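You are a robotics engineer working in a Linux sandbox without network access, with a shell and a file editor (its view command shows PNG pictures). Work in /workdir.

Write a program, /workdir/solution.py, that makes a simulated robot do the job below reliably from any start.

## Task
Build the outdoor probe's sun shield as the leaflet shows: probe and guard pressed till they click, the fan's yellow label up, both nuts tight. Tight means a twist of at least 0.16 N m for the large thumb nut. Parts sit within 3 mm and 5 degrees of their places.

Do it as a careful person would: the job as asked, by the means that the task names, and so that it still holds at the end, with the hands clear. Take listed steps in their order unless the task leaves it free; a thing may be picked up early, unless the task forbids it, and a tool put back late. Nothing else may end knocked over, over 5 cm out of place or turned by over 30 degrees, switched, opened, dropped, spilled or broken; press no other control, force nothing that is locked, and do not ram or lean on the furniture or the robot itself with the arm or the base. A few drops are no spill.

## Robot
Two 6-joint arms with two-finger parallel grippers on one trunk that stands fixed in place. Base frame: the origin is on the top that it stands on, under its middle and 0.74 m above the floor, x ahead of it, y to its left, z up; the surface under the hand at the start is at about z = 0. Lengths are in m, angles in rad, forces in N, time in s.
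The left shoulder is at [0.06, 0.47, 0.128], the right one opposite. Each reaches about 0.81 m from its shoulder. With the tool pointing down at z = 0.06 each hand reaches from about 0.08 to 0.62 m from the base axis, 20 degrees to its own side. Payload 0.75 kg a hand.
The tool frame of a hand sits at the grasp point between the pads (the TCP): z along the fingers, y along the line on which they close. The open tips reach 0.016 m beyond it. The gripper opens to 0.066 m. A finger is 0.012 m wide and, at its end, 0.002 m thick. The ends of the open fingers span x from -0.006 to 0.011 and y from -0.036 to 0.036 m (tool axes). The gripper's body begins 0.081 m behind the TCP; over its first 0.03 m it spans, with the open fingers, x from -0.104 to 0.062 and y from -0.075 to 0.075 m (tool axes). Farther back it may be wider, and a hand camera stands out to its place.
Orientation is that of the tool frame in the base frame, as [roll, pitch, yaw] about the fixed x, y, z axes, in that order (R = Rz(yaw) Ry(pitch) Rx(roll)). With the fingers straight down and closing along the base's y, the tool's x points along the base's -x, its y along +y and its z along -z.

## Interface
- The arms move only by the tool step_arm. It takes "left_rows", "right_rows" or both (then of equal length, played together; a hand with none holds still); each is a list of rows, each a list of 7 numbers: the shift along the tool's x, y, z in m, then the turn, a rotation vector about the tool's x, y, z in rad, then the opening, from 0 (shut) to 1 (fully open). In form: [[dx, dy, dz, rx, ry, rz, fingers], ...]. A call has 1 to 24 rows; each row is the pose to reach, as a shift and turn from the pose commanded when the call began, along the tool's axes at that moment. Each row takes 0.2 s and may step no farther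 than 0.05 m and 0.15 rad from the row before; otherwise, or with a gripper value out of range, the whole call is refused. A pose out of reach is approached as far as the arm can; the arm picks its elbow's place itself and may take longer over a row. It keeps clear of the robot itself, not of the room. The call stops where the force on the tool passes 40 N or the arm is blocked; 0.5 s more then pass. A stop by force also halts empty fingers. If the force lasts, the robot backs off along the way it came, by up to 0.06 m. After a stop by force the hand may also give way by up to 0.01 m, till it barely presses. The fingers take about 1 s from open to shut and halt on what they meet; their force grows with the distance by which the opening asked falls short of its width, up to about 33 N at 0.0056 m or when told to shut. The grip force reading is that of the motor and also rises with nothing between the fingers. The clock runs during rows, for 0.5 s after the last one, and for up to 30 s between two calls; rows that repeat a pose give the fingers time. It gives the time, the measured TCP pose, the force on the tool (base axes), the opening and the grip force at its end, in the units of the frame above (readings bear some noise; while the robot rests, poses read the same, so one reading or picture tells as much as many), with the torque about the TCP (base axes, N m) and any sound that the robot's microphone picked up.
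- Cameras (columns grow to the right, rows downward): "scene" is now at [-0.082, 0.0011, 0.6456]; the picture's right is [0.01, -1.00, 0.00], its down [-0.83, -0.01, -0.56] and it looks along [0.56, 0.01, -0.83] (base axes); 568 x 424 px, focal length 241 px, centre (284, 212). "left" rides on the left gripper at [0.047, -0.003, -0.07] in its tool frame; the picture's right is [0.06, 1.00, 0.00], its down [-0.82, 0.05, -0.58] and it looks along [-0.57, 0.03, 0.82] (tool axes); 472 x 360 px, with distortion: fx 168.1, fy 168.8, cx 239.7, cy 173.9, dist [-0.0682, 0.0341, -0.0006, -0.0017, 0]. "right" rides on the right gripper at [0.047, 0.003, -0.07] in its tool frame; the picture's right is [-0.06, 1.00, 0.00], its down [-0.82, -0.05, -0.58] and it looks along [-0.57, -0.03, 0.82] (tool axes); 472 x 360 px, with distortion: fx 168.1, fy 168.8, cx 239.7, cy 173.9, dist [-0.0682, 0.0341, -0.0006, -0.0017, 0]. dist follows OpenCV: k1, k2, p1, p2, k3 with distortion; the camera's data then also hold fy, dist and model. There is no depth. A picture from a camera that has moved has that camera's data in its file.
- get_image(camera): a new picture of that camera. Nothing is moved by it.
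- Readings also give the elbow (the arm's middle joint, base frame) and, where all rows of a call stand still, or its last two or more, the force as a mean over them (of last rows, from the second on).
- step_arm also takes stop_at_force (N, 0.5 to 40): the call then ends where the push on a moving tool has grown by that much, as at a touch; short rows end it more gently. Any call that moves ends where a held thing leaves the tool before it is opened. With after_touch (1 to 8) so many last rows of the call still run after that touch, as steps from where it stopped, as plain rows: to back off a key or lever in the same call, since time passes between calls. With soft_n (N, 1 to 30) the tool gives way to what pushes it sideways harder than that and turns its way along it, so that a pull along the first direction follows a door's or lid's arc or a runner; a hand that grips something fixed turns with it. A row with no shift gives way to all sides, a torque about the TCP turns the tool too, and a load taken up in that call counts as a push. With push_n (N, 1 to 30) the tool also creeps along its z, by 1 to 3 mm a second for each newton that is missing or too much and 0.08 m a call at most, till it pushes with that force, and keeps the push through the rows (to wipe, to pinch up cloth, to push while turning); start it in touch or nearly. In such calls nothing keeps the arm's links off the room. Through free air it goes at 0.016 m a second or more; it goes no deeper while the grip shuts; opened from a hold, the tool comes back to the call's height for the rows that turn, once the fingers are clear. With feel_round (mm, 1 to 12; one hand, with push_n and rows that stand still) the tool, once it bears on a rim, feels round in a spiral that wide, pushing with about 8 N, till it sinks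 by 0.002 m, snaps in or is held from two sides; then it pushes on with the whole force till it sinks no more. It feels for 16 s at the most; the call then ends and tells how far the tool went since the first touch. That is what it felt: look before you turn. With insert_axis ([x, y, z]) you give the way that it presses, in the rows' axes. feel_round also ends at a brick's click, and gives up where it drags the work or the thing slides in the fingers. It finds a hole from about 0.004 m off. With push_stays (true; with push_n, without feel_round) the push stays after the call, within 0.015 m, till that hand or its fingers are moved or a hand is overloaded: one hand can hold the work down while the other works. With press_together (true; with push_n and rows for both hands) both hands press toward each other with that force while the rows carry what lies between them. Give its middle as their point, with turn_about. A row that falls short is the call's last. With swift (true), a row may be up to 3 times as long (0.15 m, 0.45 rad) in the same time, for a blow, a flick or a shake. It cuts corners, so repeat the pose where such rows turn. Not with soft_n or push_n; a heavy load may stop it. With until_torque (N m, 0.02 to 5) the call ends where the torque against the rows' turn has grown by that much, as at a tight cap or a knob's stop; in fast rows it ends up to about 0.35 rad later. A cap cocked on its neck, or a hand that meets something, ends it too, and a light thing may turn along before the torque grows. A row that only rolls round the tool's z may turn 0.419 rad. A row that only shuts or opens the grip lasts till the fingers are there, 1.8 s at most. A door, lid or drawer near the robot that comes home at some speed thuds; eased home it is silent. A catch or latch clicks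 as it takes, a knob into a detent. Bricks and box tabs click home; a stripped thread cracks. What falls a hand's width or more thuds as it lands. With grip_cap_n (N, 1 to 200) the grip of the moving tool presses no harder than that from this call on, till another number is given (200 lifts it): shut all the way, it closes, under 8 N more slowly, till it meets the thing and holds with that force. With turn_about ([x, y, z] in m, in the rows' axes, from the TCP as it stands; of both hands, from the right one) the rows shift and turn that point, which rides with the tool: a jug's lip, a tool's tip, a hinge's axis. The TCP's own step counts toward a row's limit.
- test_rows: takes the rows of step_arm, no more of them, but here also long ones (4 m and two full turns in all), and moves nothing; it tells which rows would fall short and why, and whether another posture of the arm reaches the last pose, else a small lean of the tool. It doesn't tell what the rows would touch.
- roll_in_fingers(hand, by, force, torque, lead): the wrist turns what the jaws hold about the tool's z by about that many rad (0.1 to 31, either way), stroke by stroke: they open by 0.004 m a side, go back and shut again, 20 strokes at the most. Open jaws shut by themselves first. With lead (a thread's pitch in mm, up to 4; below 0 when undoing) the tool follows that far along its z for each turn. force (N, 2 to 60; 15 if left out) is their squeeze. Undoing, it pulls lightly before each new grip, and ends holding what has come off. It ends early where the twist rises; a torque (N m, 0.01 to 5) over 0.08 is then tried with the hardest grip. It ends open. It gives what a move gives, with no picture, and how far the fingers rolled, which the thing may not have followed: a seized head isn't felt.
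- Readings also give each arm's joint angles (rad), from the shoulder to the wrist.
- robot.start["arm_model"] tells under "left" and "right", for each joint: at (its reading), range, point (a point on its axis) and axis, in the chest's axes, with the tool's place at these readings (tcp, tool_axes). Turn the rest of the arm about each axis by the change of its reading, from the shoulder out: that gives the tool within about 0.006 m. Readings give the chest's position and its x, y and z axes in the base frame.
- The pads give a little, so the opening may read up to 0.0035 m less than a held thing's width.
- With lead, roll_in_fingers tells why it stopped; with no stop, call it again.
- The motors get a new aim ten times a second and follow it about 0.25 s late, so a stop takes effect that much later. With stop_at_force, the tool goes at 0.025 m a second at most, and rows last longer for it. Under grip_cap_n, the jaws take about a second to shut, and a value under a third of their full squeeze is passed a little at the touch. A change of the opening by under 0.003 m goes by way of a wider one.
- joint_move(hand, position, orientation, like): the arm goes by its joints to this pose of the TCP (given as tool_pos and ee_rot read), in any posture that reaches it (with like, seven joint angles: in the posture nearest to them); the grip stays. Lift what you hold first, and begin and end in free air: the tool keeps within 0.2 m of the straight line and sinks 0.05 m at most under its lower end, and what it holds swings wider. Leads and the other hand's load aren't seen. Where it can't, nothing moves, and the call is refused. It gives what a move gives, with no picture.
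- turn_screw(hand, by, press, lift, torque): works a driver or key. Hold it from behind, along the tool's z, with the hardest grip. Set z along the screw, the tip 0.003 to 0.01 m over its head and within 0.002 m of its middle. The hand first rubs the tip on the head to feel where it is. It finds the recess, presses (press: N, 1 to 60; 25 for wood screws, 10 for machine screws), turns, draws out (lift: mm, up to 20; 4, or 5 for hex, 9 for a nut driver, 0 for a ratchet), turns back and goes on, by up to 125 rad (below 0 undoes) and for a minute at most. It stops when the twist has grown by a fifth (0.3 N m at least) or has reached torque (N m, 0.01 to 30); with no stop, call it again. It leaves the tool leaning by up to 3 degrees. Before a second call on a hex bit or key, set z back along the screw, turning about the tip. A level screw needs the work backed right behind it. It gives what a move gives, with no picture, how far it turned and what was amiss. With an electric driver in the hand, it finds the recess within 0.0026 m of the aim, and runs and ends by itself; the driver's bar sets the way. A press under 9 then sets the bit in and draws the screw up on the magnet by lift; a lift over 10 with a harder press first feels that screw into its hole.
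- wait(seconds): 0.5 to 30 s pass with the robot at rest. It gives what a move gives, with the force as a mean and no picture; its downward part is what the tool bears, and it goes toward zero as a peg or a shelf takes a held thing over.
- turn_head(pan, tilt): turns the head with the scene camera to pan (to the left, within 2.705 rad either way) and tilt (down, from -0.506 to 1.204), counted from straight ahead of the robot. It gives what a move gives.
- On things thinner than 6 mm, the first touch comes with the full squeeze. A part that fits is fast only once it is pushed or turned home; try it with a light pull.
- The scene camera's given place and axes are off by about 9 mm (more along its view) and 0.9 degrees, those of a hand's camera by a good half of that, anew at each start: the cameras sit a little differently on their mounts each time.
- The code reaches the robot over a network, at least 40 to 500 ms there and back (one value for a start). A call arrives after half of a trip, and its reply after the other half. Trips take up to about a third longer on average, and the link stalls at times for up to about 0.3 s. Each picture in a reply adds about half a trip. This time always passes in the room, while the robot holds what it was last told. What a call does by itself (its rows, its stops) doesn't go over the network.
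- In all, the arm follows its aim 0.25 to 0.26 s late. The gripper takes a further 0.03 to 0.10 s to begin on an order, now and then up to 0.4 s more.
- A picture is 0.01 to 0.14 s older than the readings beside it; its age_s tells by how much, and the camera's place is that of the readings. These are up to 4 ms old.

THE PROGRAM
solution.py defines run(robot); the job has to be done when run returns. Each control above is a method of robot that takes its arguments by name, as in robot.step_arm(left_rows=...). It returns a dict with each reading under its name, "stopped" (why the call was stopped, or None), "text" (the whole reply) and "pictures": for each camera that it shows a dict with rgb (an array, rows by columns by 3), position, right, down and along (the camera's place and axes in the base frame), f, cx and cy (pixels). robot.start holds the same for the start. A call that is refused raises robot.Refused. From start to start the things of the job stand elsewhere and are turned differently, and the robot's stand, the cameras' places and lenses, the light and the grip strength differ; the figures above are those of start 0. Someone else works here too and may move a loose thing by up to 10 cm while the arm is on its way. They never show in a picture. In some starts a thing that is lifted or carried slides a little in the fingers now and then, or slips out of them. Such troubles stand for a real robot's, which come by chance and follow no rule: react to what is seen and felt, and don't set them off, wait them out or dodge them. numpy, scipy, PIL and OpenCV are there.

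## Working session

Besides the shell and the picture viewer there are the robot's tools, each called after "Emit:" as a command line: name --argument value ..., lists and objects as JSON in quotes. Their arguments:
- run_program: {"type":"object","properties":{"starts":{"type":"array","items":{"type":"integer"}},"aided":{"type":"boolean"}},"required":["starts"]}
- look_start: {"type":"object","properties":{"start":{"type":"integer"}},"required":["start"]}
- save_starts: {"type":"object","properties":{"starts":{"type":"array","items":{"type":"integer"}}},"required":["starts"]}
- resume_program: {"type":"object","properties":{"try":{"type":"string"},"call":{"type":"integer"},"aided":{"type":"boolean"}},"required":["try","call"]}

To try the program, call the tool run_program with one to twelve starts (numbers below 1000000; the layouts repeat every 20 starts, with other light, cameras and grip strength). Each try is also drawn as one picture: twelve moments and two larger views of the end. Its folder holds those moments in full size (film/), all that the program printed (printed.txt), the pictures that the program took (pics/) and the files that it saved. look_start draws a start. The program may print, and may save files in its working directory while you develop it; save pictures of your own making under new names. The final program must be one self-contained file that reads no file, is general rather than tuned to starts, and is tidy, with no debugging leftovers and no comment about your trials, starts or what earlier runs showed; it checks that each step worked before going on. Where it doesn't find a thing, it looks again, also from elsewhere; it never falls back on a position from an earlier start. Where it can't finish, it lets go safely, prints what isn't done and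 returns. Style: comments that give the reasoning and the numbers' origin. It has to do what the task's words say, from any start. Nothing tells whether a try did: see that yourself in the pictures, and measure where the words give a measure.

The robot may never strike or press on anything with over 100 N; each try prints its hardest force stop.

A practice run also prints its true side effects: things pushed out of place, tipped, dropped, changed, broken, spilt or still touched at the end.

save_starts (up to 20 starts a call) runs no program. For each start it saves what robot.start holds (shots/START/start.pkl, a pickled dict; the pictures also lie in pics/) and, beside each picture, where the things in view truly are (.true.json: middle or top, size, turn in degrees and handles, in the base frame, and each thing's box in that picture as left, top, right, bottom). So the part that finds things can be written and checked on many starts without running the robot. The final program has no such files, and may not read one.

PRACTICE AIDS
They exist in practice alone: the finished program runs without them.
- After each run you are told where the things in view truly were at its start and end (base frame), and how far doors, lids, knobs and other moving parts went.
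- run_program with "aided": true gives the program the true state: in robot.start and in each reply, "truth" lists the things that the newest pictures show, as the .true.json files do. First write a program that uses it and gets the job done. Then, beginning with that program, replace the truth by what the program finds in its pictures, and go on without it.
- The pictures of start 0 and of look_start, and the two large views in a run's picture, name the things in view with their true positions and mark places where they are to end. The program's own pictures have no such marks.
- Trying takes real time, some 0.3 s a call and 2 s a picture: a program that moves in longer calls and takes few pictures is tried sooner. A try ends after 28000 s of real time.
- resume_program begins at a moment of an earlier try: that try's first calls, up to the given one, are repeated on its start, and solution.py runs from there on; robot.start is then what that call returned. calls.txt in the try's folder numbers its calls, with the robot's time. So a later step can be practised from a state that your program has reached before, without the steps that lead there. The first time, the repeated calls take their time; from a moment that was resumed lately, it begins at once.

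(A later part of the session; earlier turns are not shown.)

```bash
cd /workdir; cat src/10* src/20* src/30*
```

```text
import cv2
import numpy as np
from scipy import ndimage
from scipy.spatial import KDTree
from scipy.spatial.transform import Rotation

MM = 1e-3
DEG = np.pi / 180
UP = np.array([0.0, 0.0, 1.0])


class Setback(Exception):
    """A step did not work; the caller may try it again or give up."""


# ----------------------------------------------------------------------------
# Poses (4 x 4 matrices) and the arms' kinematics
# ----------------------------------------------------------------------------

def rot_x(a):
    c, s = np.cos(a), np.sin(a)
    return np.array([[1, 0, 0], [0, c, -s], [0, s, c]])


def rot_y(a):
    c, s = np.cos(a), np.sin(a)
    return np.array([[c, 0, s], [0, 1, 0], [-s, 0, c]])


def rot_z(a):
    c, s = np.cos(a), np.sin(a)
    return np.array([[c, -s, 0], [s, c, 0], [0, 0, 1]])


def rot_exp(vector):
    return cv2.Rodrigues(np.asarray(vector, float))[0]


def rot_log(matrix):
    return Rotation.from_matrix(matrix).as_rotvec()


def pose(position=(0, 0, 0), rotation=None):
    T = np.eye(4)
    T[:3, 3] = position
    if rotation is not None:
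        T[:3, :3] = rotation
    return T


def inverse(T):
    return pose(-T[:3, :3].T @ T[:3, 3], T[:3, :3].T)


def apply(T, points):
    return np.asarray(points, float) @ T[:3, :3].T + T[:3, 3]


def twist(six):
    """The pose made of a shift and a rotation vector."""
    return pose(six[:3], rot_exp(six[3:6]))


def shifted(T, by):
    return pose(T[:3, 3] + by, T[:3, :3])


def upright(x, y, z, yaw=0.0):
    return pose((x, y, z), rot_z(yaw))


def yaw_of(T):
    return np.arctan2(T[1, 0], T[0, 0])


def tilt_of(T):
    return np.arccos(np.clip(T[2, 2], -1, 1))


def wrap(angle, period=2 * np.pi):
    return (angle + period / 2) % period - period / 2


def length(v):
    return np.linalg.norm(v, axis=-1)


def unit(v):
    return v / (length(v)[..., None] + 1e-12)


def hand_rotation(heading, lean=0.0):
    """Fingers down, the camera looking toward `heading`; `lean` swings the tips that way."""
    return rot_z(heading) @ rot_y(-lean) @ np.diag([-1.0, 1.0, -1.0])


# Link lengths and joint ranges as robot.start["arm_model"] gives them.
SHOULDER = {"left": np.array([0.06, 0.47, 0.1278]), "right": np.array([0.06, -0.47, 0.1278])}
UPPER_ARM = np.array([0.0596, 0.0, 0.3])
FOREARM, HAND = 0.3, 0.1998
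# The upper arm is not let lean back (second joint): a wall may stand right behind the shoulder.
JOINT_MIN = np.array([-3.05, -0.38, 0.04, -3.05, -1.83, -3.05])
JOINT_MAX = np.array([3.05, 1.22, 3.10, 3.05, 2.19, 3.05])
LINK_TO_TOOL = np.array([[0.0, 0, 1], [0, 1, 0], [-1, 0, 0]])
FULL_STRETCH = length(UPPER_ARM) + FOREARM


def forward(q):
    """Tool pose, seen from the shoulder, for six joint angles."""
    upper = rot_z(q[0]) @ rot_y(q[1])
    fore = upper @ rot_y(q[2] - np.pi / 2)
    hand = fore @ rot_x(q[3]) @ rot_y(q[4]) @ rot_x(q[5])
    return pose(upper @ UPPER_ARM + fore[:, 0] * FOREARM + hand[:, 0] * HAND, hand @ LINK_TO_TOOL)


def wrist_of(T):
    return T[:3, 3] - T[:3, 2] * HAND


def backward(T):
    """Joint angles (elbow up) for a tool pose seen from the shoulder; stretched if too far."""
    wrist, upper = wrist_of(T), length(UPPER_ARM)
    span = np.clip(length(wrist), 0.05, FULL_STRETCH - 1e-6)
    rise = np.arctan2(wrist[2], length(wrist[:2]))
    at_shoulder = np.arccos((upper**2 + span**2 - FOREARM**2) / (2 * upper * span))
    at_wrist = np.arccos((FOREARM**2 + span**2 - upper**2) / (2 * FOREARM * span))
    waist = np.arctan2(wrist[1], wrist[0])
    shoulder = np.arctan2(UPPER_ARM[2], UPPER_ARM[0]) - rise - at_shoulder
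    dip = at_wrist - rise
    M = (rot_z(waist) @ rot_y(dip)).T @ T[:3, :3] @ LINK_TO_TOOL.T
    return np.array([waist, shoulder, dip + np.pi / 2 - shoulder, np.arctan2(M[1, 0], -M[2, 0]),
                     np.arccos(np.clip(M[0, 0], -1, 1)), np.arctan2(M[0, 1], M[0, 2])])


# ----------------------------------------------------------------------------
# Pictures, and fitting outlines to their edges
# ----------------------------------------------------------------------------

class Unknown:
    """A few numbers to be fitted, with what is expected of them beforehand."""

    def __init__(self, spread, mean=None):
        self.spread = np.array(spread, float)
        self.mean = np.zeros(len(self.spread)) if mean is None else np.array(mean, float)
        self.value = self.mean.copy()


class Body:
    """A pose to be fitted: a guess, a shift along the parent's axes and a turn in place."""

    def __init__(self, guess, spread):
        self.guess, self.change = guess, Unknown(spread)

    @property
    def pose(self):
        change = self.change.value
        return pose(self.guess[:3, 3] + change[:3], rot_exp(change[3:]) @ self.guess[:3, :3])


class View:
    """One picture with its lens; `place` gives its camera's pose from the `unknowns`."""

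    def __init__(self, picture, place, unknowns):
        self.rgb = np.asarray(picture["rgb"], np.float32)
        self.focal = np.array([picture["f"], picture.get("fy", picture["f"])])
        # The given centre counts from the picture's corner, indices from a pixel's middle.
        self.centre = np.array([picture["cx"], picture["cy"]]) - 0.5
        self.distortion = np.array(picture.get("dist", np.zeros(5)), float)
        self.place, self.unknowns = place, unknowns
        self.hidden = np.zeros(self.rgb.shape[:2], bool)

    def pixels(self, seen):
        """Pixels of points given in the camera's axes."""
        flat = seen[..., :2] / np.maximum(seen[..., 2:], 2 * MM)
        x, y = np.clip(flat[..., 0], -4, 4), np.clip(flat[..., 1], -4, 4)
        k1, k2, p1, p2 = self.distortion[:4]
        r2 = x * x + y * y
        gain = 1 + k1 * r2 + k2 * r2 * r2
        bent = np.stack([x * gain + 2 * p1 * x * y + p2 * (r2 + 2 * x * x),
                         y * gain + p1 * (r2 + 2 * y * y) + 2 * p2 * x * y], -1)
        return bent * self.focal + self.centre

    def project(self, points):
        return self.pixels(apply(inverse(self.place()), points))

    def hide(self, seen):
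        """Leave out what lies behind a convex thing with these points (camera's axes)."""
        corners = np.clip(self.pixels(seen[seen[:, 2] > 8 * MM]), -2000, 2000).round().astype(np.int32)
        if len(corners):
            covered = cv2.fillConvexPoly(np.zeros(self.hidden.shape, np.uint8), cv2.convexHull(corners), 1)
            self.hidden |= cv2.dilate(covered, np.ones((3, 3))) > 0

    def shows(self, pixels, border=3):
        rows, columns = self.hidden.shape
        u, v = np.round(pixels[..., 0]), np.round(pixels[..., 1])
        inside = (u >= border) & (u < columns - border) & (v >= border) & (v < rows - border)
        return inside & ~self.hidden[np.clip(v, 0, rows - 1).astype(int), np.clip(u, 0, columns - 1).astype(int)]


def sample(image, pixels):
    """The image's values between its pixels."""
    flat = np.asarray(pixels, np.float32).reshape(-1, 2)
    rows = np.pad(flat, ((0, 256 - len(flat) % 256), (0, 0))).reshape(-1, 256, 2)  # remap wants a picture's shape
    values = cv2.remap(image, rows, None, cv2.INTER_LINEAR, borderMode=cv2.BORDER_REPLICATE)
    return values.reshape(-1, *image.shape[2:])[:len(flat)].reshape(np.shape(pixels)[:-1] + image.shape[2:])


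# How an edge changes from outside to inside, as weights on red, green and blue. White stands
# out from both wood and green board in blue; bare metal mirrors the room, so any change counts.
LIGHTER = (0.0, 0.35, 0.65)
DARKER = (-0.45, -0.45, -0.1)
DULLER = (0.0, -0.35, -0.65)
BRONZE = (0.3, -0.5, -0.6)
YELLOW = (0.5, 0.5, -0.3)
GREENER = (-0.9, 0.9, 0.0)
ANY = (0.0, 0.0, 0.0)


def outline(points, along, outward, contrast):
    """Edge points as rows: place, direction of the edge, outward direction, contrast."""
    return np.hstack([np.broadcast_to(np.asarray(part, float), np.shape(points))
                      for part in (points, along, outward, contrast)])


def circle(radius, height, count, contrast, centre=(0.0, 0.0)):
    angles = (np.arange(count) + 0.5) * 2 * np.pi / count
    outward = np.stack([np.cos(angles), np.sin(angles), 0 * angles], 1)
    return outline(outward * radius + (*centre, height), np.cross(UP, outward), outward, contrast)


def segment(start, end, outward, count, contrast):
    start, end = np.array(start, float), np.array(end, float)
    share = (np.arange(count)[:, None] + 0.5) / count
    return outline(start + (end - start) * share, unit(end - start), outward, contrast)


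def facing(edges, eye, rise=0.0):
    """How squarely the wall at each edge point faces the eye; `rise` tips the wall upward."""
    normal = edges[:, 6:9] * np.cos(rise) + UP * np.sin(rise)
    return (unit(eye - edges[:, :3]) * normal).sum(1)


def flanks(radius, bottom, top, eye, count, contrast, centre=(0.0, 0.0)):
    """The two straight sides of an upright cylinder as seen from the eye."""
    toward = eye[:2] - centre
    half = np.arccos(min(1.0, radius / (length(toward) + 1e-9)))
    sides = []
    for angle in np.arctan2(toward[1], toward[0]) + np.array([half, -half]):
        outward = np.array([np.cos(angle), np.sin(angle), 0])
        foot = outward * radius + (*centre, 0)
        sides.append(segment(foot + UP * bottom, foot + UP * top, outward, count, contrast))
    return np.vstack(sides)[:2 * count if half > 0.7 else 0]


def clear_of(edges, eye, radius, bottom, top, centre=(0.0, 0.0)):
    """The edge points that an upright cylinder does not hide from the eye."""
    start, ray = edges[:, :3], eye - edges[:, :3]
    climb = np.where(abs(ray[:, 2]) < 1e-9, 1e-9, ray[:, 2])
    ends = np.sort(np.clip(np.stack([bottom - start[:, 2], top - start[:, 2]]) / climb, 0, 1), 0)
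    offset = start[:, :2] - centre
    nearest = np.clip(-(offset * ray[:, :2]).sum(1) / ((ray[:, :2] ** 2).sum(1) + 1e-12), *ends)
    return edges[(ends[1] <= ends[0]) | (length(offset + ray[:, :2] * nearest[:, None]) > radius)]


def edge_pixels(view, relative, edges):
    """Pixels and outward normals of edge points on a thing at `relative` to the camera."""
    def at(points):
        return view.pixels(apply(relative, points))
    pixels = at(edges[:, :3])
    along = unit(at(edges[:, :3] + 1e-4 * edges[:, 3:6]) - pixels)
    normals = np.stack([along[:, 1], -along[:, 0]], 1)
    side = ((at(edges[:, :3] + 1e-4 * edges[:, 6:9]) - pixels) * normals).sum(1)
    return pixels, normals * np.where(side < 0, -1, 1)[:, None]


def contrast_of(change, weights):
    """How strongly a change of colour from outside to inside is the expected one."""
    return np.where(weights.any(-1), (change * weights).sum(-1), length(change) / np.sqrt(3))


class Sighting:
    """An outline in one view. `relative` gives the thing's pose in the camera's axes."""

    FAINTEST = 4.0  # grey levels per pixel: about twice what the grain alone gives

    def __init__(self, view, shape, relative, unknowns, masked=True):
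        self.view, self.shape, self.relative, self.unknowns = view, shape, relative, unknowns
        self.masked = masked
        self.expected = 0
        self.points = self.found = self.normals = self.weights = None

    def match(self, reach):
        """Look for the picture's edge within `reach` pixels of each point of the outline."""
        relative = self.relative()
        edges = self.shape(inverse(relative)[:3, 3])
        edges = edges[apply(relative, edges[:, :3])[:, 2] > 0.02]
        pixels, normals = edge_pixels(self.view, relative, edges)
        if self.masked:
            shown = self.view.shows(pixels)
        else:
            shown = np.all((pixels > 3) & (pixels < np.array(self.view.hidden.shape[::-1]) - 4), 1)
        edges, pixels, normals = edges[shown], pixels[shown], normals[shown]
        steps = np.arange(-reach - 2.5, reach + 2.51, 0.5)
        profile = sample(self.view.rgb, pixels[:, None] + normals[:, None] * steps[:, None])
        slope = contrast_of(-2 * np.gradient(profile, axis=1), edges[:, None, 9:])
        best = np.argmax(slope * np.exp(-0.5 * (steps / reach) ** 2) * (abs(steps) <= reach), 1)
        offset, peak = steps[best], slope[np.arange(len(best)), best]
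        for _ in range(4):  # the edge lies at the centre of weight of the slope round its peak
            mass = np.maximum(slope - 0.3 * peak[:, None], 0) * np.clip(2.2 - abs(steps - offset[:, None]), 0, 1)
            offset = (mass * steps).sum(1) / (mass.sum(1) + 1e-9)
        good = peak > self.FAINTEST
        self.expected = len(edges)
        self.points, self.normals = edges[good, :3], normals[good]
        self.found = (pixels + normals * offset[:, None])[good]
        self.weights = np.minimum(peak[good] / (4 * self.FAINTEST), 1)

    def misfit(self, nudge=0.0):
        seen = apply(self.relative(), self.points) + nudge
        return ((self.view.pixels(seen) - self.found) * self.normals).sum(1)

    def agreeing(self, within=0.8):
        """How many points of the outline lie on an edge of the picture."""
        return int((abs(self.misfit()) < within).sum())

    def slopes(self, unknown):
        """How the misfit changes with each number of an unknown, in units of its spread."""
        relative, misfit = self.relative(), self.misfit()
        by_place = np.stack([self.misfit(1e-5 * axis) - misfit for axis in np.eye(3)], 1) / 1e-5
        columns = []
        for k, spread in enumerate(unknown.spread):
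            unknown.value[k] += 0.01 * spread
            columns.append((apply(self.relative() - relative, self.points) * by_place).sum(1) / 0.01)
            unknown.value[k] -= 0.01 * spread
        return np.stack(columns, 1)


def sight(view, shape, body):
    """A sighting of a thing that stands in the room."""
    return Sighting(view, shape, lambda: inverse(view.place()) @ body.pose, view.unknowns + [body.change])


def fit(sightings, unknowns, reaches=(3, 2, 1.5, 1.5)):
    """Move the unknowns till the outlines lie on the edges; gives the share that then do."""
    ends = np.cumsum([0] + [len(u.spread) for u in unknowns])
    slots = {u: np.arange(a, b) for u, a, b in zip(unknowns, ends, ends[1:])}
    for reach in reaches:
        blocks = []
        for sighting in sightings:
            sighting.match(reach)
            free = [u for u in sighting.unknowns if u in slots]
            if free and len(sighting.points):
                blocks.append((np.concatenate([slots[u] for u in free]), sighting.misfit(), sighting.weights,
                               np.hstack([sighting.slopes(u) for u in free])))
        surprise = np.concatenate([(u.value - u.mean) / u.spread for u in unknowns])
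        step = np.zeros(ends[-1])
        for tolerance in (reach / 2, reach / 3, reach / 5):  # reweighted, so stray edges drop out
            normal, pull = np.eye(ends[-1]), surprise.copy()
            for slot, misfit, weights, slopes in blocks:
                # Neighbouring points err together, so each is trusted to half a pixel only.
                trust = weights / 0.5**2 / (1 + ((misfit + slopes @ step[slot]) / tolerance) ** 2)
                normal[np.ix_(slot, slot)] += slopes.T @ (slopes * trust[:, None])
                pull[slot] += slopes.T @ (trust * misfit)
            step = -np.linalg.solve(normal, pull)
        for u in unknowns:
            u.value += step[slots[u]] * u.spread
    return sum(s.agreeing() for s in sightings) / max(1, sum(s.expected for s in sightings))


def edge_score(view, relative, edges, shifts, gap=1.2, masked=True):
    """For each shift of a thing (camera's axes): how much of its outline shows as an edge, 0 to 1."""
    pixels, normals = edge_pixels(view, relative, edges)
    pixels = view.pixels(apply(relative, edges[:, :3]) + shifts[:, None])
    along = np.stack([-normals[:, 1], normals[:, 0]], 1)
    across = contrast_of(sample(view.rgb, pixels - gap * normals) - sample(view.rgb, pixels + gap * normals),
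                         edges[:, 9:])
    # An edge that merely crosses the outline changes along it too, and is discounted by that.
    astray = length(sample(view.rgb, pixels - gap * along) - sample(view.rgb, pixels + gap * along)) / np.sqrt(3)
    shown = view.shows(pixels) if masked else np.ones(pixels.shape[:2], bool)
    score = np.maximum(across - astray, 0) / (abs(across) + 12)
    return (score * shown).sum(1) / np.maximum(shown.sum(1), 0.5 * len(edges) + 1)


def grid(*axes):
    """All combinations of the given values, as rows."""
    return np.stack(np.meshgrid(*axes, indexing="ij"), -1).reshape(-1, len(axes)).astype(float)


def span(half, step):
    count = int(round(half / step))
    return np.arange(-count, count + 1) * step


# ----------------------------------------------------------------------------
# The parts' outlines as an eye sees them. Sizes are measured from close pictures;
# each part's axes begin in the middle of its underside, x along its rod holes.
# ----------------------------------------------------------------------------

RODS = ((38 * MM, 0.0), (-38 * MM, 0.0))
ROD_TOP, SOCKET_TOP, COLLAR_TOP = 146 * MM, 25 * MM, 36 * MM
BOARD_HALF, BOARD_FLOOR, BOARD_RIM = 145 * MM, 5 * MM, 9 * MM  # the green boards that parts lie on


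def drum(eye, radius, bottom, top, contrast, lid=None, bore=0.0, count=24):
    """A cylinder. Where an end shows, so do its `bore` and, with the contrast `lid`, its near edge."""
    edges = [flanks(radius, bottom + MM, top - MM, eye, int((top - bottom) / (2.5 * MM)), contrast)]
    for height, end_shows in ((bottom, eye[2] < bottom), (top, eye[2] > top)):
        rim = circle(radius, height, count, contrast)
        near = facing(rim, eye)
        edges.append(rim[near < -0.05] if end_shows else rim[near > 0.1])
        if end_shows and lid is not None:
            edges.append(circle(radius, height, count, lid)[near > 0.1])
        if end_shows and bore:
            edges.append(circle(bore, height, 12, DARKER))
    return np.vstack(edges)


def square(half, height, count, contrast):
    side = segment((half, -0.85 * half, height), (half, 0.85 * half, height), (1, 0, 0), count, contrast)
    return np.vstack([moved(side, upright(0, 0, 0, k * np.pi / 2)) for k in range(4)])


def moved(edges, T):
    return outline(apply(T, edges[:, :3]), edges[:, 3:6] @ T[:3, :3].T, edges[:, 6:9] @ T[:3, :3].T, edges[:, 9:])


def short_spacer_shape(eye):
    return drum(eye, 6.4 * MM, 0, 16 * MM, DARKER, bore=3.3 * MM)


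def long_spacer_shape(eye):
    return drum(eye, 6.4 * MM, 0, 38 * MM, ANY, lid=LIGHTER, bore=3.2 * MM)


def probe_shape(eye):
    plug = clear_of(drum(eye, 3.6 * MM, 0, 6 * MM, DARKER), eye, 6.5 * MM, 6 * MM, 24 * MM)
    body = clear_of(drum(eye, 5.8 * MM, 6 * MM, 24.3 * MM, DARKER), eye, 3.5 * MM, 25 * MM, 43 * MM)
    return np.vstack([plug, body, flanks(2.75 * MM, 31 * MM, 41 * MM, eye, 4, ANY)])


def seated_probe_shape(eye):
    """Against the dark foot the probe's round steel tip shows best."""
    aside = unit(np.cross(UP, eye))
    angles = np.linspace(0.2, np.pi - 0.2, 12)[:, None]
    outward = np.cos(angles) * aside + np.sin(angles) * np.cross(unit(eye - UP * 40 * MM), aside)
    tip = outline(UP * 40.25 * MM + 2.75 * MM * outward, np.cross(outward, unit(eye - UP * 40 * MM)), outward, LIGHTER)
    return np.vstack([tip, flanks(2.75 * MM, 28 * MM, 40 * MM, eye, 6, LIGHTER),
                      flanks(5.8 * MM, 9 * MM, 23 * MM, eye, 6, DARKER)])


def guard_shape(eye):
    body = clear_of(drum(eye, 6.3 * MM, 0, 21 * MM, BRONZE), eye, 6 * MM, 21.5 * MM, 30 * MM)
    cap = circle(4.8 * MM, 24.5 * MM, 16, BRONZE)
    return np.vstack([body, cap[facing(cap, eye) < 0]])


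def nut_shape(eye):
    return drum(eye, 12.1 * MM, 4 * MM, 14 * MM, ANY, lid=ANY, bore=3.3 * MM, count=36)


def fan_shape(eye):
    low, high = square(20 * MM, 0, 8, DARKER), square(20 * MM, 20 * MM, 8, DARKER)
    return np.vstack([low[facing(low, eye) > 0.05], high[facing(high, eye) < 0], circle(9.5 * MM, 20 * MM, 20, YELLOW)])


def plate_rim(eye):
    rim = circle(60 * MM, 6.4 * MM, 60, LIGHTER)
    return rim[facing(rim, eye, 55 * DEG) > 0.08]  # the slope above hides the far side from low eyes


def plate_shape(eye, bore=0.0):
    """What the white plates share: the rim, the rod holes if near enough to show, and a bore."""
    edges = [plate_rim(eye)]
    if bore:
        edges.append(circle(bore, 14 * MM, 30, DULLER))
    if length(eye) ** 2 < 0.45 * eye[2]:
        edges += [circle(3.7 * MM, 14 * MM, 10, DULLER, rod) for rod in RODS]
    return np.vstack(edges)


def ring_shape(eye):
    return plate_shape(eye, 25 * MM)


def deck_shape(eye):
    bore = circle(16.5 * MM, 14 * MM, 24, DULLER)
    at_frame = bore[:, :2] + (eye - bore[:, :3])[:, :2] * 10 * MM / max(eye[2] - 14 * MM, MM)
    return np.vstack([clear_of(plate_shape(eye), eye, 28 * MM, 14 * MM, 24 * MM), bore[abs(at_frame).max(1) < 20 * MM]])


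def roof_shape(eye):
    return clear_of(plate_shape(eye), eye, 10 * MM, 14 * MM, 28 * MM)


def rod_shape(eye, rod, bottom):
    """A rod's sides tell its bearing from the eye, its chamfered top how far away it is."""
    top = circle(2.5 * MM, ROD_TOP - 0.3 * MM, 24, ANY, rod)
    return np.vstack([top[facing(top, eye) < 0],
                      flanks(2.85 * MM, bottom, ROD_TOP - MM, eye, 3 + int((ROD_TOP - bottom) / (4 * MM)), ANY, rod)])


def foot_rim(eye):
    return drum(eye, 65 * MM, MM, 11.2 * MM, DARKER, count=80)


def foot_shape(eye):
    edges = np.vstack([foot_rim(eye), drum(eye, 10.4 * MM, 12 * MM, SOCKET_TOP, DARKER, bore=4.4 * MM)]
                      + [circle(6.6 * MM, COLLAR_TOP, 12, LIGHTER, rod) for rod in RODS])
    for rod in RODS:
        edges = clear_of(edges, eye, 4.2 * MM, 0, ROD_TOP, rod)
    return np.vstack([edges] + [rod_shape(eye, rod, COLLAR_TOP + 8 * MM) for rod in RODS])


def board_shape(eye):
    low, high = square(BOARD_HALF, 0.7 * MM, 16, GREENER), square(BOARD_HALF, BOARD_RIM, 16, GREENER)
    return np.vstack([low[facing(low, eye) > 0], high[facing(high, eye) < 0]])


def fingers_shape(opening):
    """In the tool's axes: the far inner edge, the near outer edge and the end of each finger."""
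    edges = np.vstack([segment(np.multiply(start, MM), np.multiply(end, MM), outward, count, DARKER)
                       for start, end, outward, count in (((-2, 0.2, 13.5), (-21, 5.5, -38.6), (-0.7, -0.7, 0), 24),
                                                          ((9, 2.3, 14.5), (15.2, 16, -16.4), (0.7, 0.7, 0), 24),
                                                          ((0, 0, 15.9), (8, 0, 15.9), (0, -0.7, 0.7), 5))])
    edges[:, 1] += opening / 2
    return np.vstack([edges, edges * ([1, -1, 1] * 3 + [1, 1, 1])])


class Kind:
    """A sort of part (sizes in mm, angles in degrees).

    The fingers go round one of `grips`, across `width`, leaning by one of `leans` (best first).
    `square_on` is the step between the headings that the shape allows them, and `period` the
    least turn after which the part looks the same; 0 stands for any.
    """

    def __init__(self, name, shape, radius, height, width, grips, leans, square_on=0, period=0):
        self.name, self.shape = name, shape
        self.radius, self.height, self.width = radius * MM, height * MM, width * MM
        self.grips, self.leans = np.array(grips) * MM, np.array(leans) * DEG
        self.square_on, self.period = square_on * DEG, period * DEG


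# A slender part is held aslant: then a rod passes beside the hand's body, and the camera sees the
# part's lower end. The fan is held high, so that the fingertips stay above the deck's frame.
ASLANT, STEEP = (30, 36, 42), (0, 10, 20)
SHORT = Kind("short spacer", short_spacer_shape, 6.5, 16, 13, [(0, 0, 9.5), (0, 0, 13.5)], ASLANT)
LONG = Kind("long spacer", long_spacer_shape, 6.5, 38, 13, [(0, 0, 18)], ASLANT)
PROBE = Kind("probe", probe_shape, 6, 43, 12, [(0, 0, 16)], ASLANT)
GUARD = Kind("probe guard", guard_shape, 6.5, 25, 13, [(0, 0, 13)], ASLANT)
NUT = Kind("thumb nut", nut_shape, 12.5, 14, 25, [(0, 0, 8), (0, 0, 11.5)], STEEP)
FAN = Kind("fan", fan_shape, 28, 20, 40, [(0, 0, 14.5)], STEEP, 90, 90)
RING = Kind("louvre ring", ring_shape, 60, 14, 35, [(0, 42.5, 4), (0, -42.5, 4)], (0,), 180, 180)
DECK = Kind("fan deck", deck_shape, 60, 24, 47, [(0, 0, 18.5)], (0, 10), 180, 180)
ROOF = Kind("roof", roof_shape, 60, 28, 18, [(0, 0, 20.5)], (20, 10, 30, 40), 0, 180)
FOOT = Kind("foot", foot_shape, 65, 12, 0, [], (), 0, 180)
PLATES = (RING, DECK, ROOF)


class Part:
    def __init__(self, kind, place):
        self.kind, self.pose = kind, place
        self.failed = []  # grasps that did not work on it

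    @property
    def position(self):
        return self.pose[:3, 3]

    def gap_to(self, point):
        """How far a point lies outside the part, seen from above."""
        return length((point - self.position)[..., :2]) - self.kind.radius

    def shape(self, eye):
        """The outline in the axes that the pose is given in."""
        return moved(self.kind.shape(apply(inverse(self.pose), eye)), self.pose)

    def hull(self):
        """Points on the part that the hands must keep clear of."""
        kind = self.kind
        if kind in PLATES:
            hoops = [(60, 3), (60, 6.5), (49, 14), (37, 14), (25, 14)] + {DECK: [(28, 24)], ROOF: [(9, 28)]}.get(kind, [])
            hoops = np.array(hoops) * MM
        else:
            hoops = [(kind.radius, height) for height in np.arange(kind.height, 0, -6 * MM)]
        return apply(self.pose, np.vstack([hoop(radius, height) for radius, height in hoops]))


def hoop(radius, height, centre=(0.0, 0.0)):
    return circle(radius, height, 6 + int(radius / MM * 0.8), ANY, centre)[:, :3]
```

```bash
cd /workdir; cat src/40* src/50*
```

```text
# ----------------------------------------------------------------------------
# An arm: its errors, its moves and its camera
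# ----------------------------------------------------------------------------

MOUNT = {"left": twist((0.0473, -0.0028, -0.0700, -0.4898, -0.4617, 1.4594)),
         "right": twist((0.0472, 0.0028, -0.0699, -0.4691, -0.4980, 1.5745))}
WIDEST = 66 * MM
STIFFNESS = np.array([150, 265, 200, 80, 90, 10])  # N m per rad, from the joints' lag under load
# Stepping single joints to and fro shows where they rest: so far past their aim by the arm's
# weight, and so far short of it by friction (rad).
SAG, SLACK = np.array([0, 0.016, 0.008, 0, 0, 0]), np.array([0.0015, 0.0095, 0.0035, 0, 0, 0])
ROW_SHIFT, ROW_TURN, CALL_ROWS = 0.04, 0.14, 24  # just inside what step_arm accepts
PINCH = np.array([3.8, 0.0, 14.0]) * MM  # in the tool's axes, between the very tips: they touch first


def between(a, b, share):
    """The pose that lies this share of the way from a to b."""
    turn = rot_exp(share * rot_log(b[:3, :3] @ a[:3, :3].T))
    return pose(a[:3, 3] + share * (b[:3, 3] - a[:3, 3]), turn @ a[:3, :3])


def apart(a, b):
    """The distance and the angle between two poses."""
    return length(a[:3, 3] - b[:3, 3]), length(rot_log(a[:3, :3].T @ b[:3, :3]))


def pinching(point, heading, lean, pinch=PINCH):
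    """The tool's pose that has the fingertips round this point."""
    turn = hand_rotation(heading, lean)
    return pose(point - turn @ pinch, turn)


def finger_boxes(opening):
    """The fingers as boxes (low and high corner, tool axes); they thicken from the tips up."""
    boxes, half, levels = [], opening / 2 / MM, (16, 12, 8, 2, -5, -13, -22, -34, -81)
    for high, low in zip(levels, levels[1:]):
        back, front, thick = (np.interp(low, (-50, -18, 16), size)
                              for size in ((-27, -13.5, -1.3), (27, 15.5, 8.7), (25, 16.7, 2)))
        inner = half + 0.1 * (16 - high)
        boxes += [((back, inner, low), (front, half + thick, high)), ((back, -half - thick, low), (front, -inner, high))]
    return np.array(boxes) * MM


# The rest of the hand: wrist, rail, camera, and the bracket opposite the camera.
BODY_BOXES = np.array([((-31, -40, -200), (31, 40, -81)), ((-18, -75, -108), (18, 75, -81)),
                       ((25, -10, -97), (62, 10, -76)), ((-60, -13, -140), (-30, 13, -90)),
                       ((-108, -22, -145), (-60, 22, -100))]) * MM


class Arm:
    """Takes and gives true poses of the tool; what the motors read and are told stays inside."""

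    def __init__(self, robot, side):
        self.robot, self.side = robot, side
        # The joints' zeros (the wrist's by some degrees) and the shoulder's pose are not known.
        self.errors = Unknown([0.015, 0.01, 0.012, 0.05, 0.035, 0.06] + [6 * MM] * 3 + [0.006] * 3)
        self.mount = Body(MOUNT[side], [6 * MM] * 3 + [0.01] * 3)
        self.of_fingers = []  # the sightings that the mount is measured by
        self.fingers = WIDEST
        self.load = self.hold = None  # the part in the hand, and its pose in the tool's axes
        self.heard = ""
        self.note(robot.start)
        self.aim_at_reading()

    def note(self, reply):
        self.reply = reply
        turn = Rotation.from_euler("xyz", reply[self.side + "_ee_rot"]).as_matrix()
        self.joints = backward(pose(reply[self.side + "_tool_pos"] - SHOULDER[self.side], turn))
        self.opening = reply[self.side + "_opening"]
        self.force = np.array(reply.get(self.side + "_mean force", reply[self.side + "_ft_force"]))
        self.heard += reply["text"]

    def aim_at_reading(self):
        """At the start and after a stop the robot aims at about where it is."""
        self.told, self.wanted, self.drive = self.joints, self.joints, np.zeros(6)
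        self.goal, self.trim = self.pose, np.zeros(3)
        self.adrift = True

    def anchor(self):
        """Rows count from the robot's last aim; where that is not known, give it one outright."""
        self.aim_at_reading()
        aim = forward(self.told - SAG)
        try:
            self.note(self.robot.joint_move(hand=self.side, position=(aim[:3, 3] + SHOULDER[self.side]).tolist(),
                                            orientation=Rotation.from_matrix(aim[:3, :3]).as_euler("xyz").tolist(),
                                            like=list(self.reply[self.side + "_joint angles"])))
        except self.robot.Refused:
            return
        self.told, self.adrift = self.told - SAG, False

    @property
    def base(self):
        return shifted(twist(self.errors.value[6:]), SHOULDER[self.side])

    def pose_at(self, joints):
        return self.base @ forward(joints + self.errors.value[:6])

    @property
    def pose(self):
        return self.pose_at(self.joints)

    def joints_for(self, T):
        return backward(inverse(self.base) @ T) - self.errors.value[:6]

    def bearing(self, point):
        """The direction in which a point lies from the shoulder."""
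        return np.arctan2(*(point[:2] - SHOULDER[self.side][:2])[::-1])

    def spare_reach(self, T):
        return FULL_STRETCH - length(wrist_of(inverse(self.base) @ T))

    def forearm(self, T):
        """Points along the forearm's middle when the tool has this pose."""
        waist, shoulder = self.joints_for(T)[:2]
        return np.linspace(wrist_of(T), apply(self.base, rot_z(waist) @ rot_y(shoulder) @ UPPER_ARM), 12)

    def reaches(self, T, spare):
        joints = self.joints_for(T)
        return self.spare_reach(T) > spare and np.all((joints > JOINT_MIN) & (joints < JOINT_MAX))

    def raised(self, T, height=0.0):
        """This pose with the fingertips at least so high, drawn in or out as far as the arm needs."""
        T = shifted(T, UP * max(0.0, height - apply(T, PINCH)[2]))
        outward = rot_z(self.bearing(wrist_of(T))) @ (3 * MM, 0, 0)
        for _ in range(100):
            T = shifted(T, outward * (int(self.joints_for(T)[1] < JOINT_MIN[1]) - int(self.spare_reach(T) < 6 * MM)))
            if self.reaches(T, 6 * MM):
                break
        return T

    def line(self, start, goal, step):
        """Poses along a straight line, at most `step` apart."""
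        far, turn = apart(start, goal)
        count = int(np.ceil(max(far / step, turn / ROW_TURN) - 1e-3))
        return [between(start, goal, (k + 1) / count) for k in range(count)]

    def sweep(self, start, goal):
        """Poses that take each joint evenly to the goal, so that none meets its limit."""
        start, end = self.joints_for(start), self.joints_for(goal)
        poses = [forward(q) for q in np.linspace(start, end, 9)]
        rows = 8 * max(np.max(np.divide(apart(a, b), (ROW_SHIFT, ROW_TURN))) for a, b in zip(poses, poses[1:]))
        shares = np.cumsum([0.3, 0.7] + [1.0] * int(rows - 0.6) + [0.6, 0.25])  # eased at both ends
        return [self.pose_at(start + (end - start) * share) for share in shares / shares[-1]]

    def send(self, aims, rest=1, **options):
        """Give the motors these aims, then rest for some rows. Gives whether nothing stopped the arm."""
        aims = [forward(q) for q in [self.told] + aims]
        aims = [T for a, b in zip(aims, aims[1:]) for T in self.line(a, b, 1.2 * ROW_SHIFT) or [b]] + aims[-1:] * rest
        for first in range(0, len(aims), CALL_ROWS):
            steps = [inverse(forward(self.told)) @ T for T in aims[first:first + CALL_ROWS]]
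            rows = [np.r_[T[:3, 3], rot_log(T[:3, :3]), self.fingers / WIDEST].tolist() for T in steps]
            self.note(self.robot.step_arm(**{self.side + "_rows": rows}, **options))
            if self.reply["stopped"]:
                self.aim_at_reading()
                return False
            self.told = backward(aims[first + len(steps) - 1])
        return True

    def play(self, poses, **options):
        """Go through these poses; each joint's aim leads by its slack, the way that it is going."""
        aims = []
        for self.goal in poses:
            wanted = self.joints_for(shifted(self.goal, self.trim))
            self.drive = np.clip(self.drive + (wanted - self.wanted) / 0.001, -1, 1)
            self.wanted = wanted
            aims.append(wanted - SAG + SLACK * self.drive)
        return self.send(aims, **options)

    def slide(self, goal, step=0.02, **options):
        return self.play(self.line(self.goal, goal, step) or [goal], **options)

    def rise(self, by, step=0.01):
        return self.slide(shifted(self.goal, UP * by), step)

    def grip(self, opening, **options):
        self.fingers = min(opening, WIDEST)
        self.send([], **options)

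    def roll(self, angle, step=0.4, **options):
        """Roll the wrist alone to this reading; such rows may be three times as long as others."""
        turns = np.linspace(0, angle - self.told[5], 1 + int(np.ceil(abs(angle - self.told[5]) / step)))[1:]
        rows = [[0, 0, 0, 0, 0, float(turn), self.fingers / WIDEST] for turn in turns]
        self.note(self.robot.step_arm(**{self.side + "_rows": rows}, **options))
        if self.reply["stopped"]:
            self.aim_at_reading()
            return False
        self.told, self.wanted = np.r_[self.told[:5], angle], np.r_[self.wanted[:5], angle]
        self.goal = self.goal @ upright(0, 0, 0, turns[-1])
        return True

    def miss(self, goal, point=PINCH):
        """By how much a point that rides with the tool is off from where `goal` would have it."""
        return apply(self.pose, point) - apply(goal, point)

    def sink_to(self, goal, point=PINCH, within=0.8 * MM, steer=0.7):
        """Come straight down on the goal. Gives whether the hand got there.

        Friction leaves the tool off its aim by an amount that stays much the same while it sinks,
        so ever shorter steps, each making up for the last one's error, end within half a millimetre.
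        """
        stalled = 0.0
        for _ in range(9):
            height = self.miss(goal, point)[2]
            if height < within:
                return True
            # Sinking freely the force reads 1 to 4 N, and friction alone may stall the arm for some millimetres.
            if self.force[2] > 7 or stalled > (4 if self.force[2] > 4.5 else 8) * MM:
                break
            short = 0.35 * height if height > 5 * MM else 0.0
            if not self.slide(shifted(goal, UP * short), max(height / 4, 1.5 * MM)):
                break
            gained = height - self.miss(goal, point)[2]
            stalled = stalled + height - short if gained < 0.25 * (height - short) else 0.0
            self.trim -= self.miss(self.goal, point) * ((0, 0, 1) if stalled else (steer, steer, 1))
        return False

    def press(self, newtons, point=PINCH):
        """Bear straight down from where the hand is; with 0 newtons, just let the joints go slack.

        An aim straight below would push as hard outward as down, so each joint is wound up by
        its own share of the force.
        """
        height = apply(self.pose, point)[2]
        levers = np.array([apply(self.pose_at(self.joints + 1e-5 * axis), point)[2] - height for axis in np.eye(6)]) / 1e-5
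        self.send(list(np.linspace(self.told, self.joints - SAG - newtons * levers / STIFFNESS
                                   - SLACK * np.sign(newtons * levers.round(2)), 4)[1:]))
        self.wanted, self.goal, self.trim = self.joints, self.pose, np.zeros(3)

    def wiggle(self, point):
        """Bear down lightly and stir, so that a caught part finds its way.

        Waist and wrist have the least friction. They draw a star 2 mm round the point, whose strokes
        all pass near its middle, while the hand rolls by 2 degrees either way.
        """
        self.press(3, point)
        self.send([self.told + (0.0055 * np.sin(angle), 0, 0, 0, -0.01 * np.cos(angle), 0.045 * np.sin(angle / 2))
                   for angle in np.repeat(np.arange(11) * 150 * DEG, 2)] + [self.told])
        self.wanted, self.goal = self.joints, self.pose

    def look(self):
        """A picture from the hand's camera, placed by the present reading."""
        return self.view_of(self.robot.get_image(camera=self.side)["pictures"][self.side])

    def view_of(self, picture):
        joints, rounding = self.joints, Unknown([0.15 * MM] * 3 + [0.001] * 3)
        view = View(picture, lambda: self.pose_at(joints) @ twist(rounding.value) @ self.mount.pose,
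                    [self.errors, self.mount.change, rounding])
        view.opening = self.opening
        self.hide_fingers(view)
        return view

    def hide_fingers(self, view):
        view.hidden[:] = False
        for box in finger_boxes(view.opening):
            view.hide(apply(inverse(self.mount.pose), grid(*np.linspace(*box, 4).T)))

    def measure_mount(self, views):
        """The fingers, seen at two openings, show how the camera sits on the hand."""
        self.of_fingers = [Sighting(view, lambda eye, view=view: fingers_shape(view.opening),
                                    lambda: inverse(self.mount.pose), [self.mount.change], masked=False) for view in views]
        fit(self.of_fingers, [self.mount.change], (16, 12, 8, 5, 3, 2, 1.5))


# ----------------------------------------------------------------------------
# The shield as far as it is built
# ----------------------------------------------------------------------------

PLATE_THICKNESS, PLATE_TOP = 2.4 * MM, 14 * MM


class Stack:
    """The foot and what is on it. The foot is loose, so its pose is measured afresh for each part."""

    def __init__(self, place):
        self.pose = place
        self.fitted = []  # parts, with poses in the foot's axes
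        self.levels = [COLLAR_TOP, COLLAR_TOP]  # how high each rod is filled

    @property
    def position(self):
        return self.pose[:3, 3]

    @property
    def seat_of_nuts(self):
        return max(part.position[2] for part in self.fitted if part.kind in PLATES) + PLATE_TOP

    def add(self, part, rod):
        self.fitted.append(part)
        if part.kind in PLATES:
            self.levels = [level + PLATE_THICKNESS for level in self.levels]
        elif part.kind in (SHORT, LONG, NUT):
            self.levels[rod] += part.kind.height

    def hull(self):
        rods = [hoop(3 * MM, height, rod) for rod in RODS for height in np.arange(ROD_TOP, 12 * MM, -8 * MM)]
        foot = [hoop(65 * MM, 4 * MM), hoop(65 * MM, 12 * MM), hoop(45 * MM, 12 * MM), hoop(10.5 * MM, SOCKET_TOP)]
        return apply(self.pose, np.vstack(rods + foot + [part.hull() for part in self.fitted]))

    def rims(self, eye):
        """What shows of the stack however it is turned: the foot's rim and the uppermost plate's."""
        plates = [part for part in self.fitted if part.kind in PLATES]
        if not plates:
            return foot_rim(eye)
        top = plates[-1].position
        return np.vstack([clear_of(foot_rim(eye), eye, RING.radius + MM, plates[0].position[2], top[2] + PLATE_TOP),
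                          moved(plate_rim(eye - top), pose(top))])

    def shape(self, eye):
        """The outline of the uppermost plate (at first of the foot), the rods and the spacers on them."""
        plates = [k for k, part in enumerate(self.fitted) if part.kind in PLATES]
        if plates:
            edges, above = self.fitted[plates[-1]].shape(eye), self.fitted[plates[-1] + 1:]
            for rod in RODS:
                edges = clear_of(edges, eye, 3.5 * MM, 0, ROD_TOP, rod)
            edges = np.vstack([edges] + [rod_shape(eye, rod, level + 2 * MM)
                                         for rod, level in zip(RODS, self.levels) if level < ROD_TOP])
        else:
            edges, above = foot_shape(eye), self.fitted
        for part in sorted(above, key=lambda part: -length(part.position - eye)):
            edges = clear_of(edges, eye, part.kind.radius + MM, part.position[2],
                             part.position[2] + part.kind.height + MM, part.position[:2])
            if part.kind in (SHORT, NUT):
                edges = np.vstack([edges, clear_of(part.shape(eye), eye, 4 * MM, 0, ROD_TOP, part.position[:2])])
        return edges


# ----------------------------------------------------------------------------
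# What is where, and ways for the hands that keep clear of it
# ----------------------------------------------------------------------------

def gap_to(points, boxes, enough=0.025):
    """The least distance from any of the points to any of the boxes, up to `enough`; below 0 inside."""
    points = points[np.all((points > boxes[:, 0].min(0) - enough) & (points < boxes[:, 1].max(0) + enough), 1)]
    beyond = np.maximum(boxes[:, 0] - points[:, None], points[:, None] - boxes[:, 1])
    return np.min(length(np.maximum(beyond, 0)) + np.minimum(beyond.max(2), 0), initial=enough)


BODY_CORNERS = np.vstack([grid(*box.T) for box in BODY_BOXES])
TRUNK = np.vstack([hoop(0.05, height)[::3] for height in np.arange(0, 0.4, 0.02)])
RIM = np.vstack([grid(span(BOARD_HALF, 3 * MM), [BOARD_HALF, BOARD_HALF - 4 * MM], [BOARD_RIM]) @ rot_z(k * np.pi / 2)
                 for k in range(4)])


class Room:
    def __init__(self):
        self.loose, self.boards, self.stack = [], [], None
        self.furniture = self.open_spots = np.zeros((0, 3))
        self.surveyed = False  # whether all is still thought to be where it was seen

    def inside_rim(self, point):
        """How far a point lies inside the edge of a board; below 0 on the wood."""
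        return max((BOARD_HALF - abs(apply(inverse(board), point)[:2]).max() for board in self.boards), default=-1.0)

    def on_ground(self, point):
        return upright(*point[:2], BOARD_FLOOR if self.inside_rim(point) > 0 else 0.0)

    def obstacles(self, but=None):
        things = [part for part in self.loose + [self.stack] if part not in (but, None)]
        return np.vstack([TRUNK, self.furniture] + [apply(board, RIM) for board in self.boards]
                         + [thing.hull() for thing in things])

    @staticmethod
    def gaps(points, poses, opening, load=None):
        """The least gaps on these poses: at the fingers with their load, and at the hand's body."""
        near = np.vstack([apply(inverse(T), points[length(points - apply(T, -0.06 * UP)) < 0.18]) for T in poses])
        at_fingers = gap_to(near, finger_boxes(opening))
        at_body = min(gap_to(near, BODY_BOXES), min(apply(T, BODY_CORNERS)[:, 2].min() for T in poses) - 0.012)
        if load is not None:
            kind, hold = load
            near = apply(inverse(hold), near)
            at_fingers = min(at_fingers, gap_to(np.c_[length(near[:, :2]), near[:, 2]],
                                                np.array([[(-1, 0), (kind.radius, kind.height)]])))
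        return np.array([at_fingers, at_body])

    def ease(self, arm, points, poses, opening):
        """How well a straight way down suits an arm (more is better), or None if it cannot go it."""
        # Within 3 cm of its full stretch the arm does not follow small steps.
        if not (arm.reaches(poses[0], 0.03) and arm.reaches(poses[-1], 0.02)):
            return None
        gaps = self.gaps(points, poses + [shifted(poses[-1], UP * rise) for rise in np.arange(0.02, 0.13, 0.02)], opening)
        if gaps.min() < 0 or length(points[points[:, 2] > 0.1, None] - arm.forearm(poses[0])).min() < 0.05:
            return None
        return (np.minimum(gaps, (6 * MM, 20 * MM)) @ (2, 1) + 0.3 * min(arm.spare_reach(poses[-1]), 0.045)
                - 1.5 * MM * abs(arm.joints_for(poses[0])[5]))

    def travel(self, arm, goal):
        """Up, across and down to the goal, crossing at the lowest height that keeps 2 cm from everything.

        The way always ends sinking by more than the joints' slack, so the hand is ready to sink on.
        """
        def gap_along(*poses):
            fine = [poses[0]] + [T for a, b in zip(poses, poses[1:]) for T in arm.line(a, b, 0.015)]
            return max(0.0, self.gaps(points, fine, arm.opening if arm.load else max(arm.opening, arm.fingers),
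                                      arm.load and (arm.load.kind, arm.hold)).min())

        if arm.adrift:
            arm.anchor()
        points, ways = self.obstacles(), []
        lowest = apply(goal, PINCH)[2] + 0.02
        for height in sorted({max(lowest, height) for height in (0.07, 0.11, 0.15, 0.19, 0.22)}):
            up, over = arm.raised(arm.goal, height), arm.raised(goal, height)
            if all(gap_along(low, high) >= min(gap_along(low), 6 * MM) / 2 for low, high in ((arm.goal, up), (goal, over))):
                across = arm.sweep(up, over)
                ways.append((gap_along(up, *across), arm.line(arm.goal, up, 0.025) + across + arm.line(over, goal, 0.02)))
                if ways[-1][0] >= 0.02:
                    break
        gap, way = max(ways, key=lambda way: way[0], default=(0, None))
        if gap < 6 * MM:
            raise Setback("there is no free way for the hand")
        arm.trim = np.zeros(3)
        if not arm.play(way[:-1] + [between(way[-2], goal, 0.7), goal]):
            self.surveyed = False
            raise Setback("the arm was stopped on its way")
        arm.trim = -arm.miss(goal)
```

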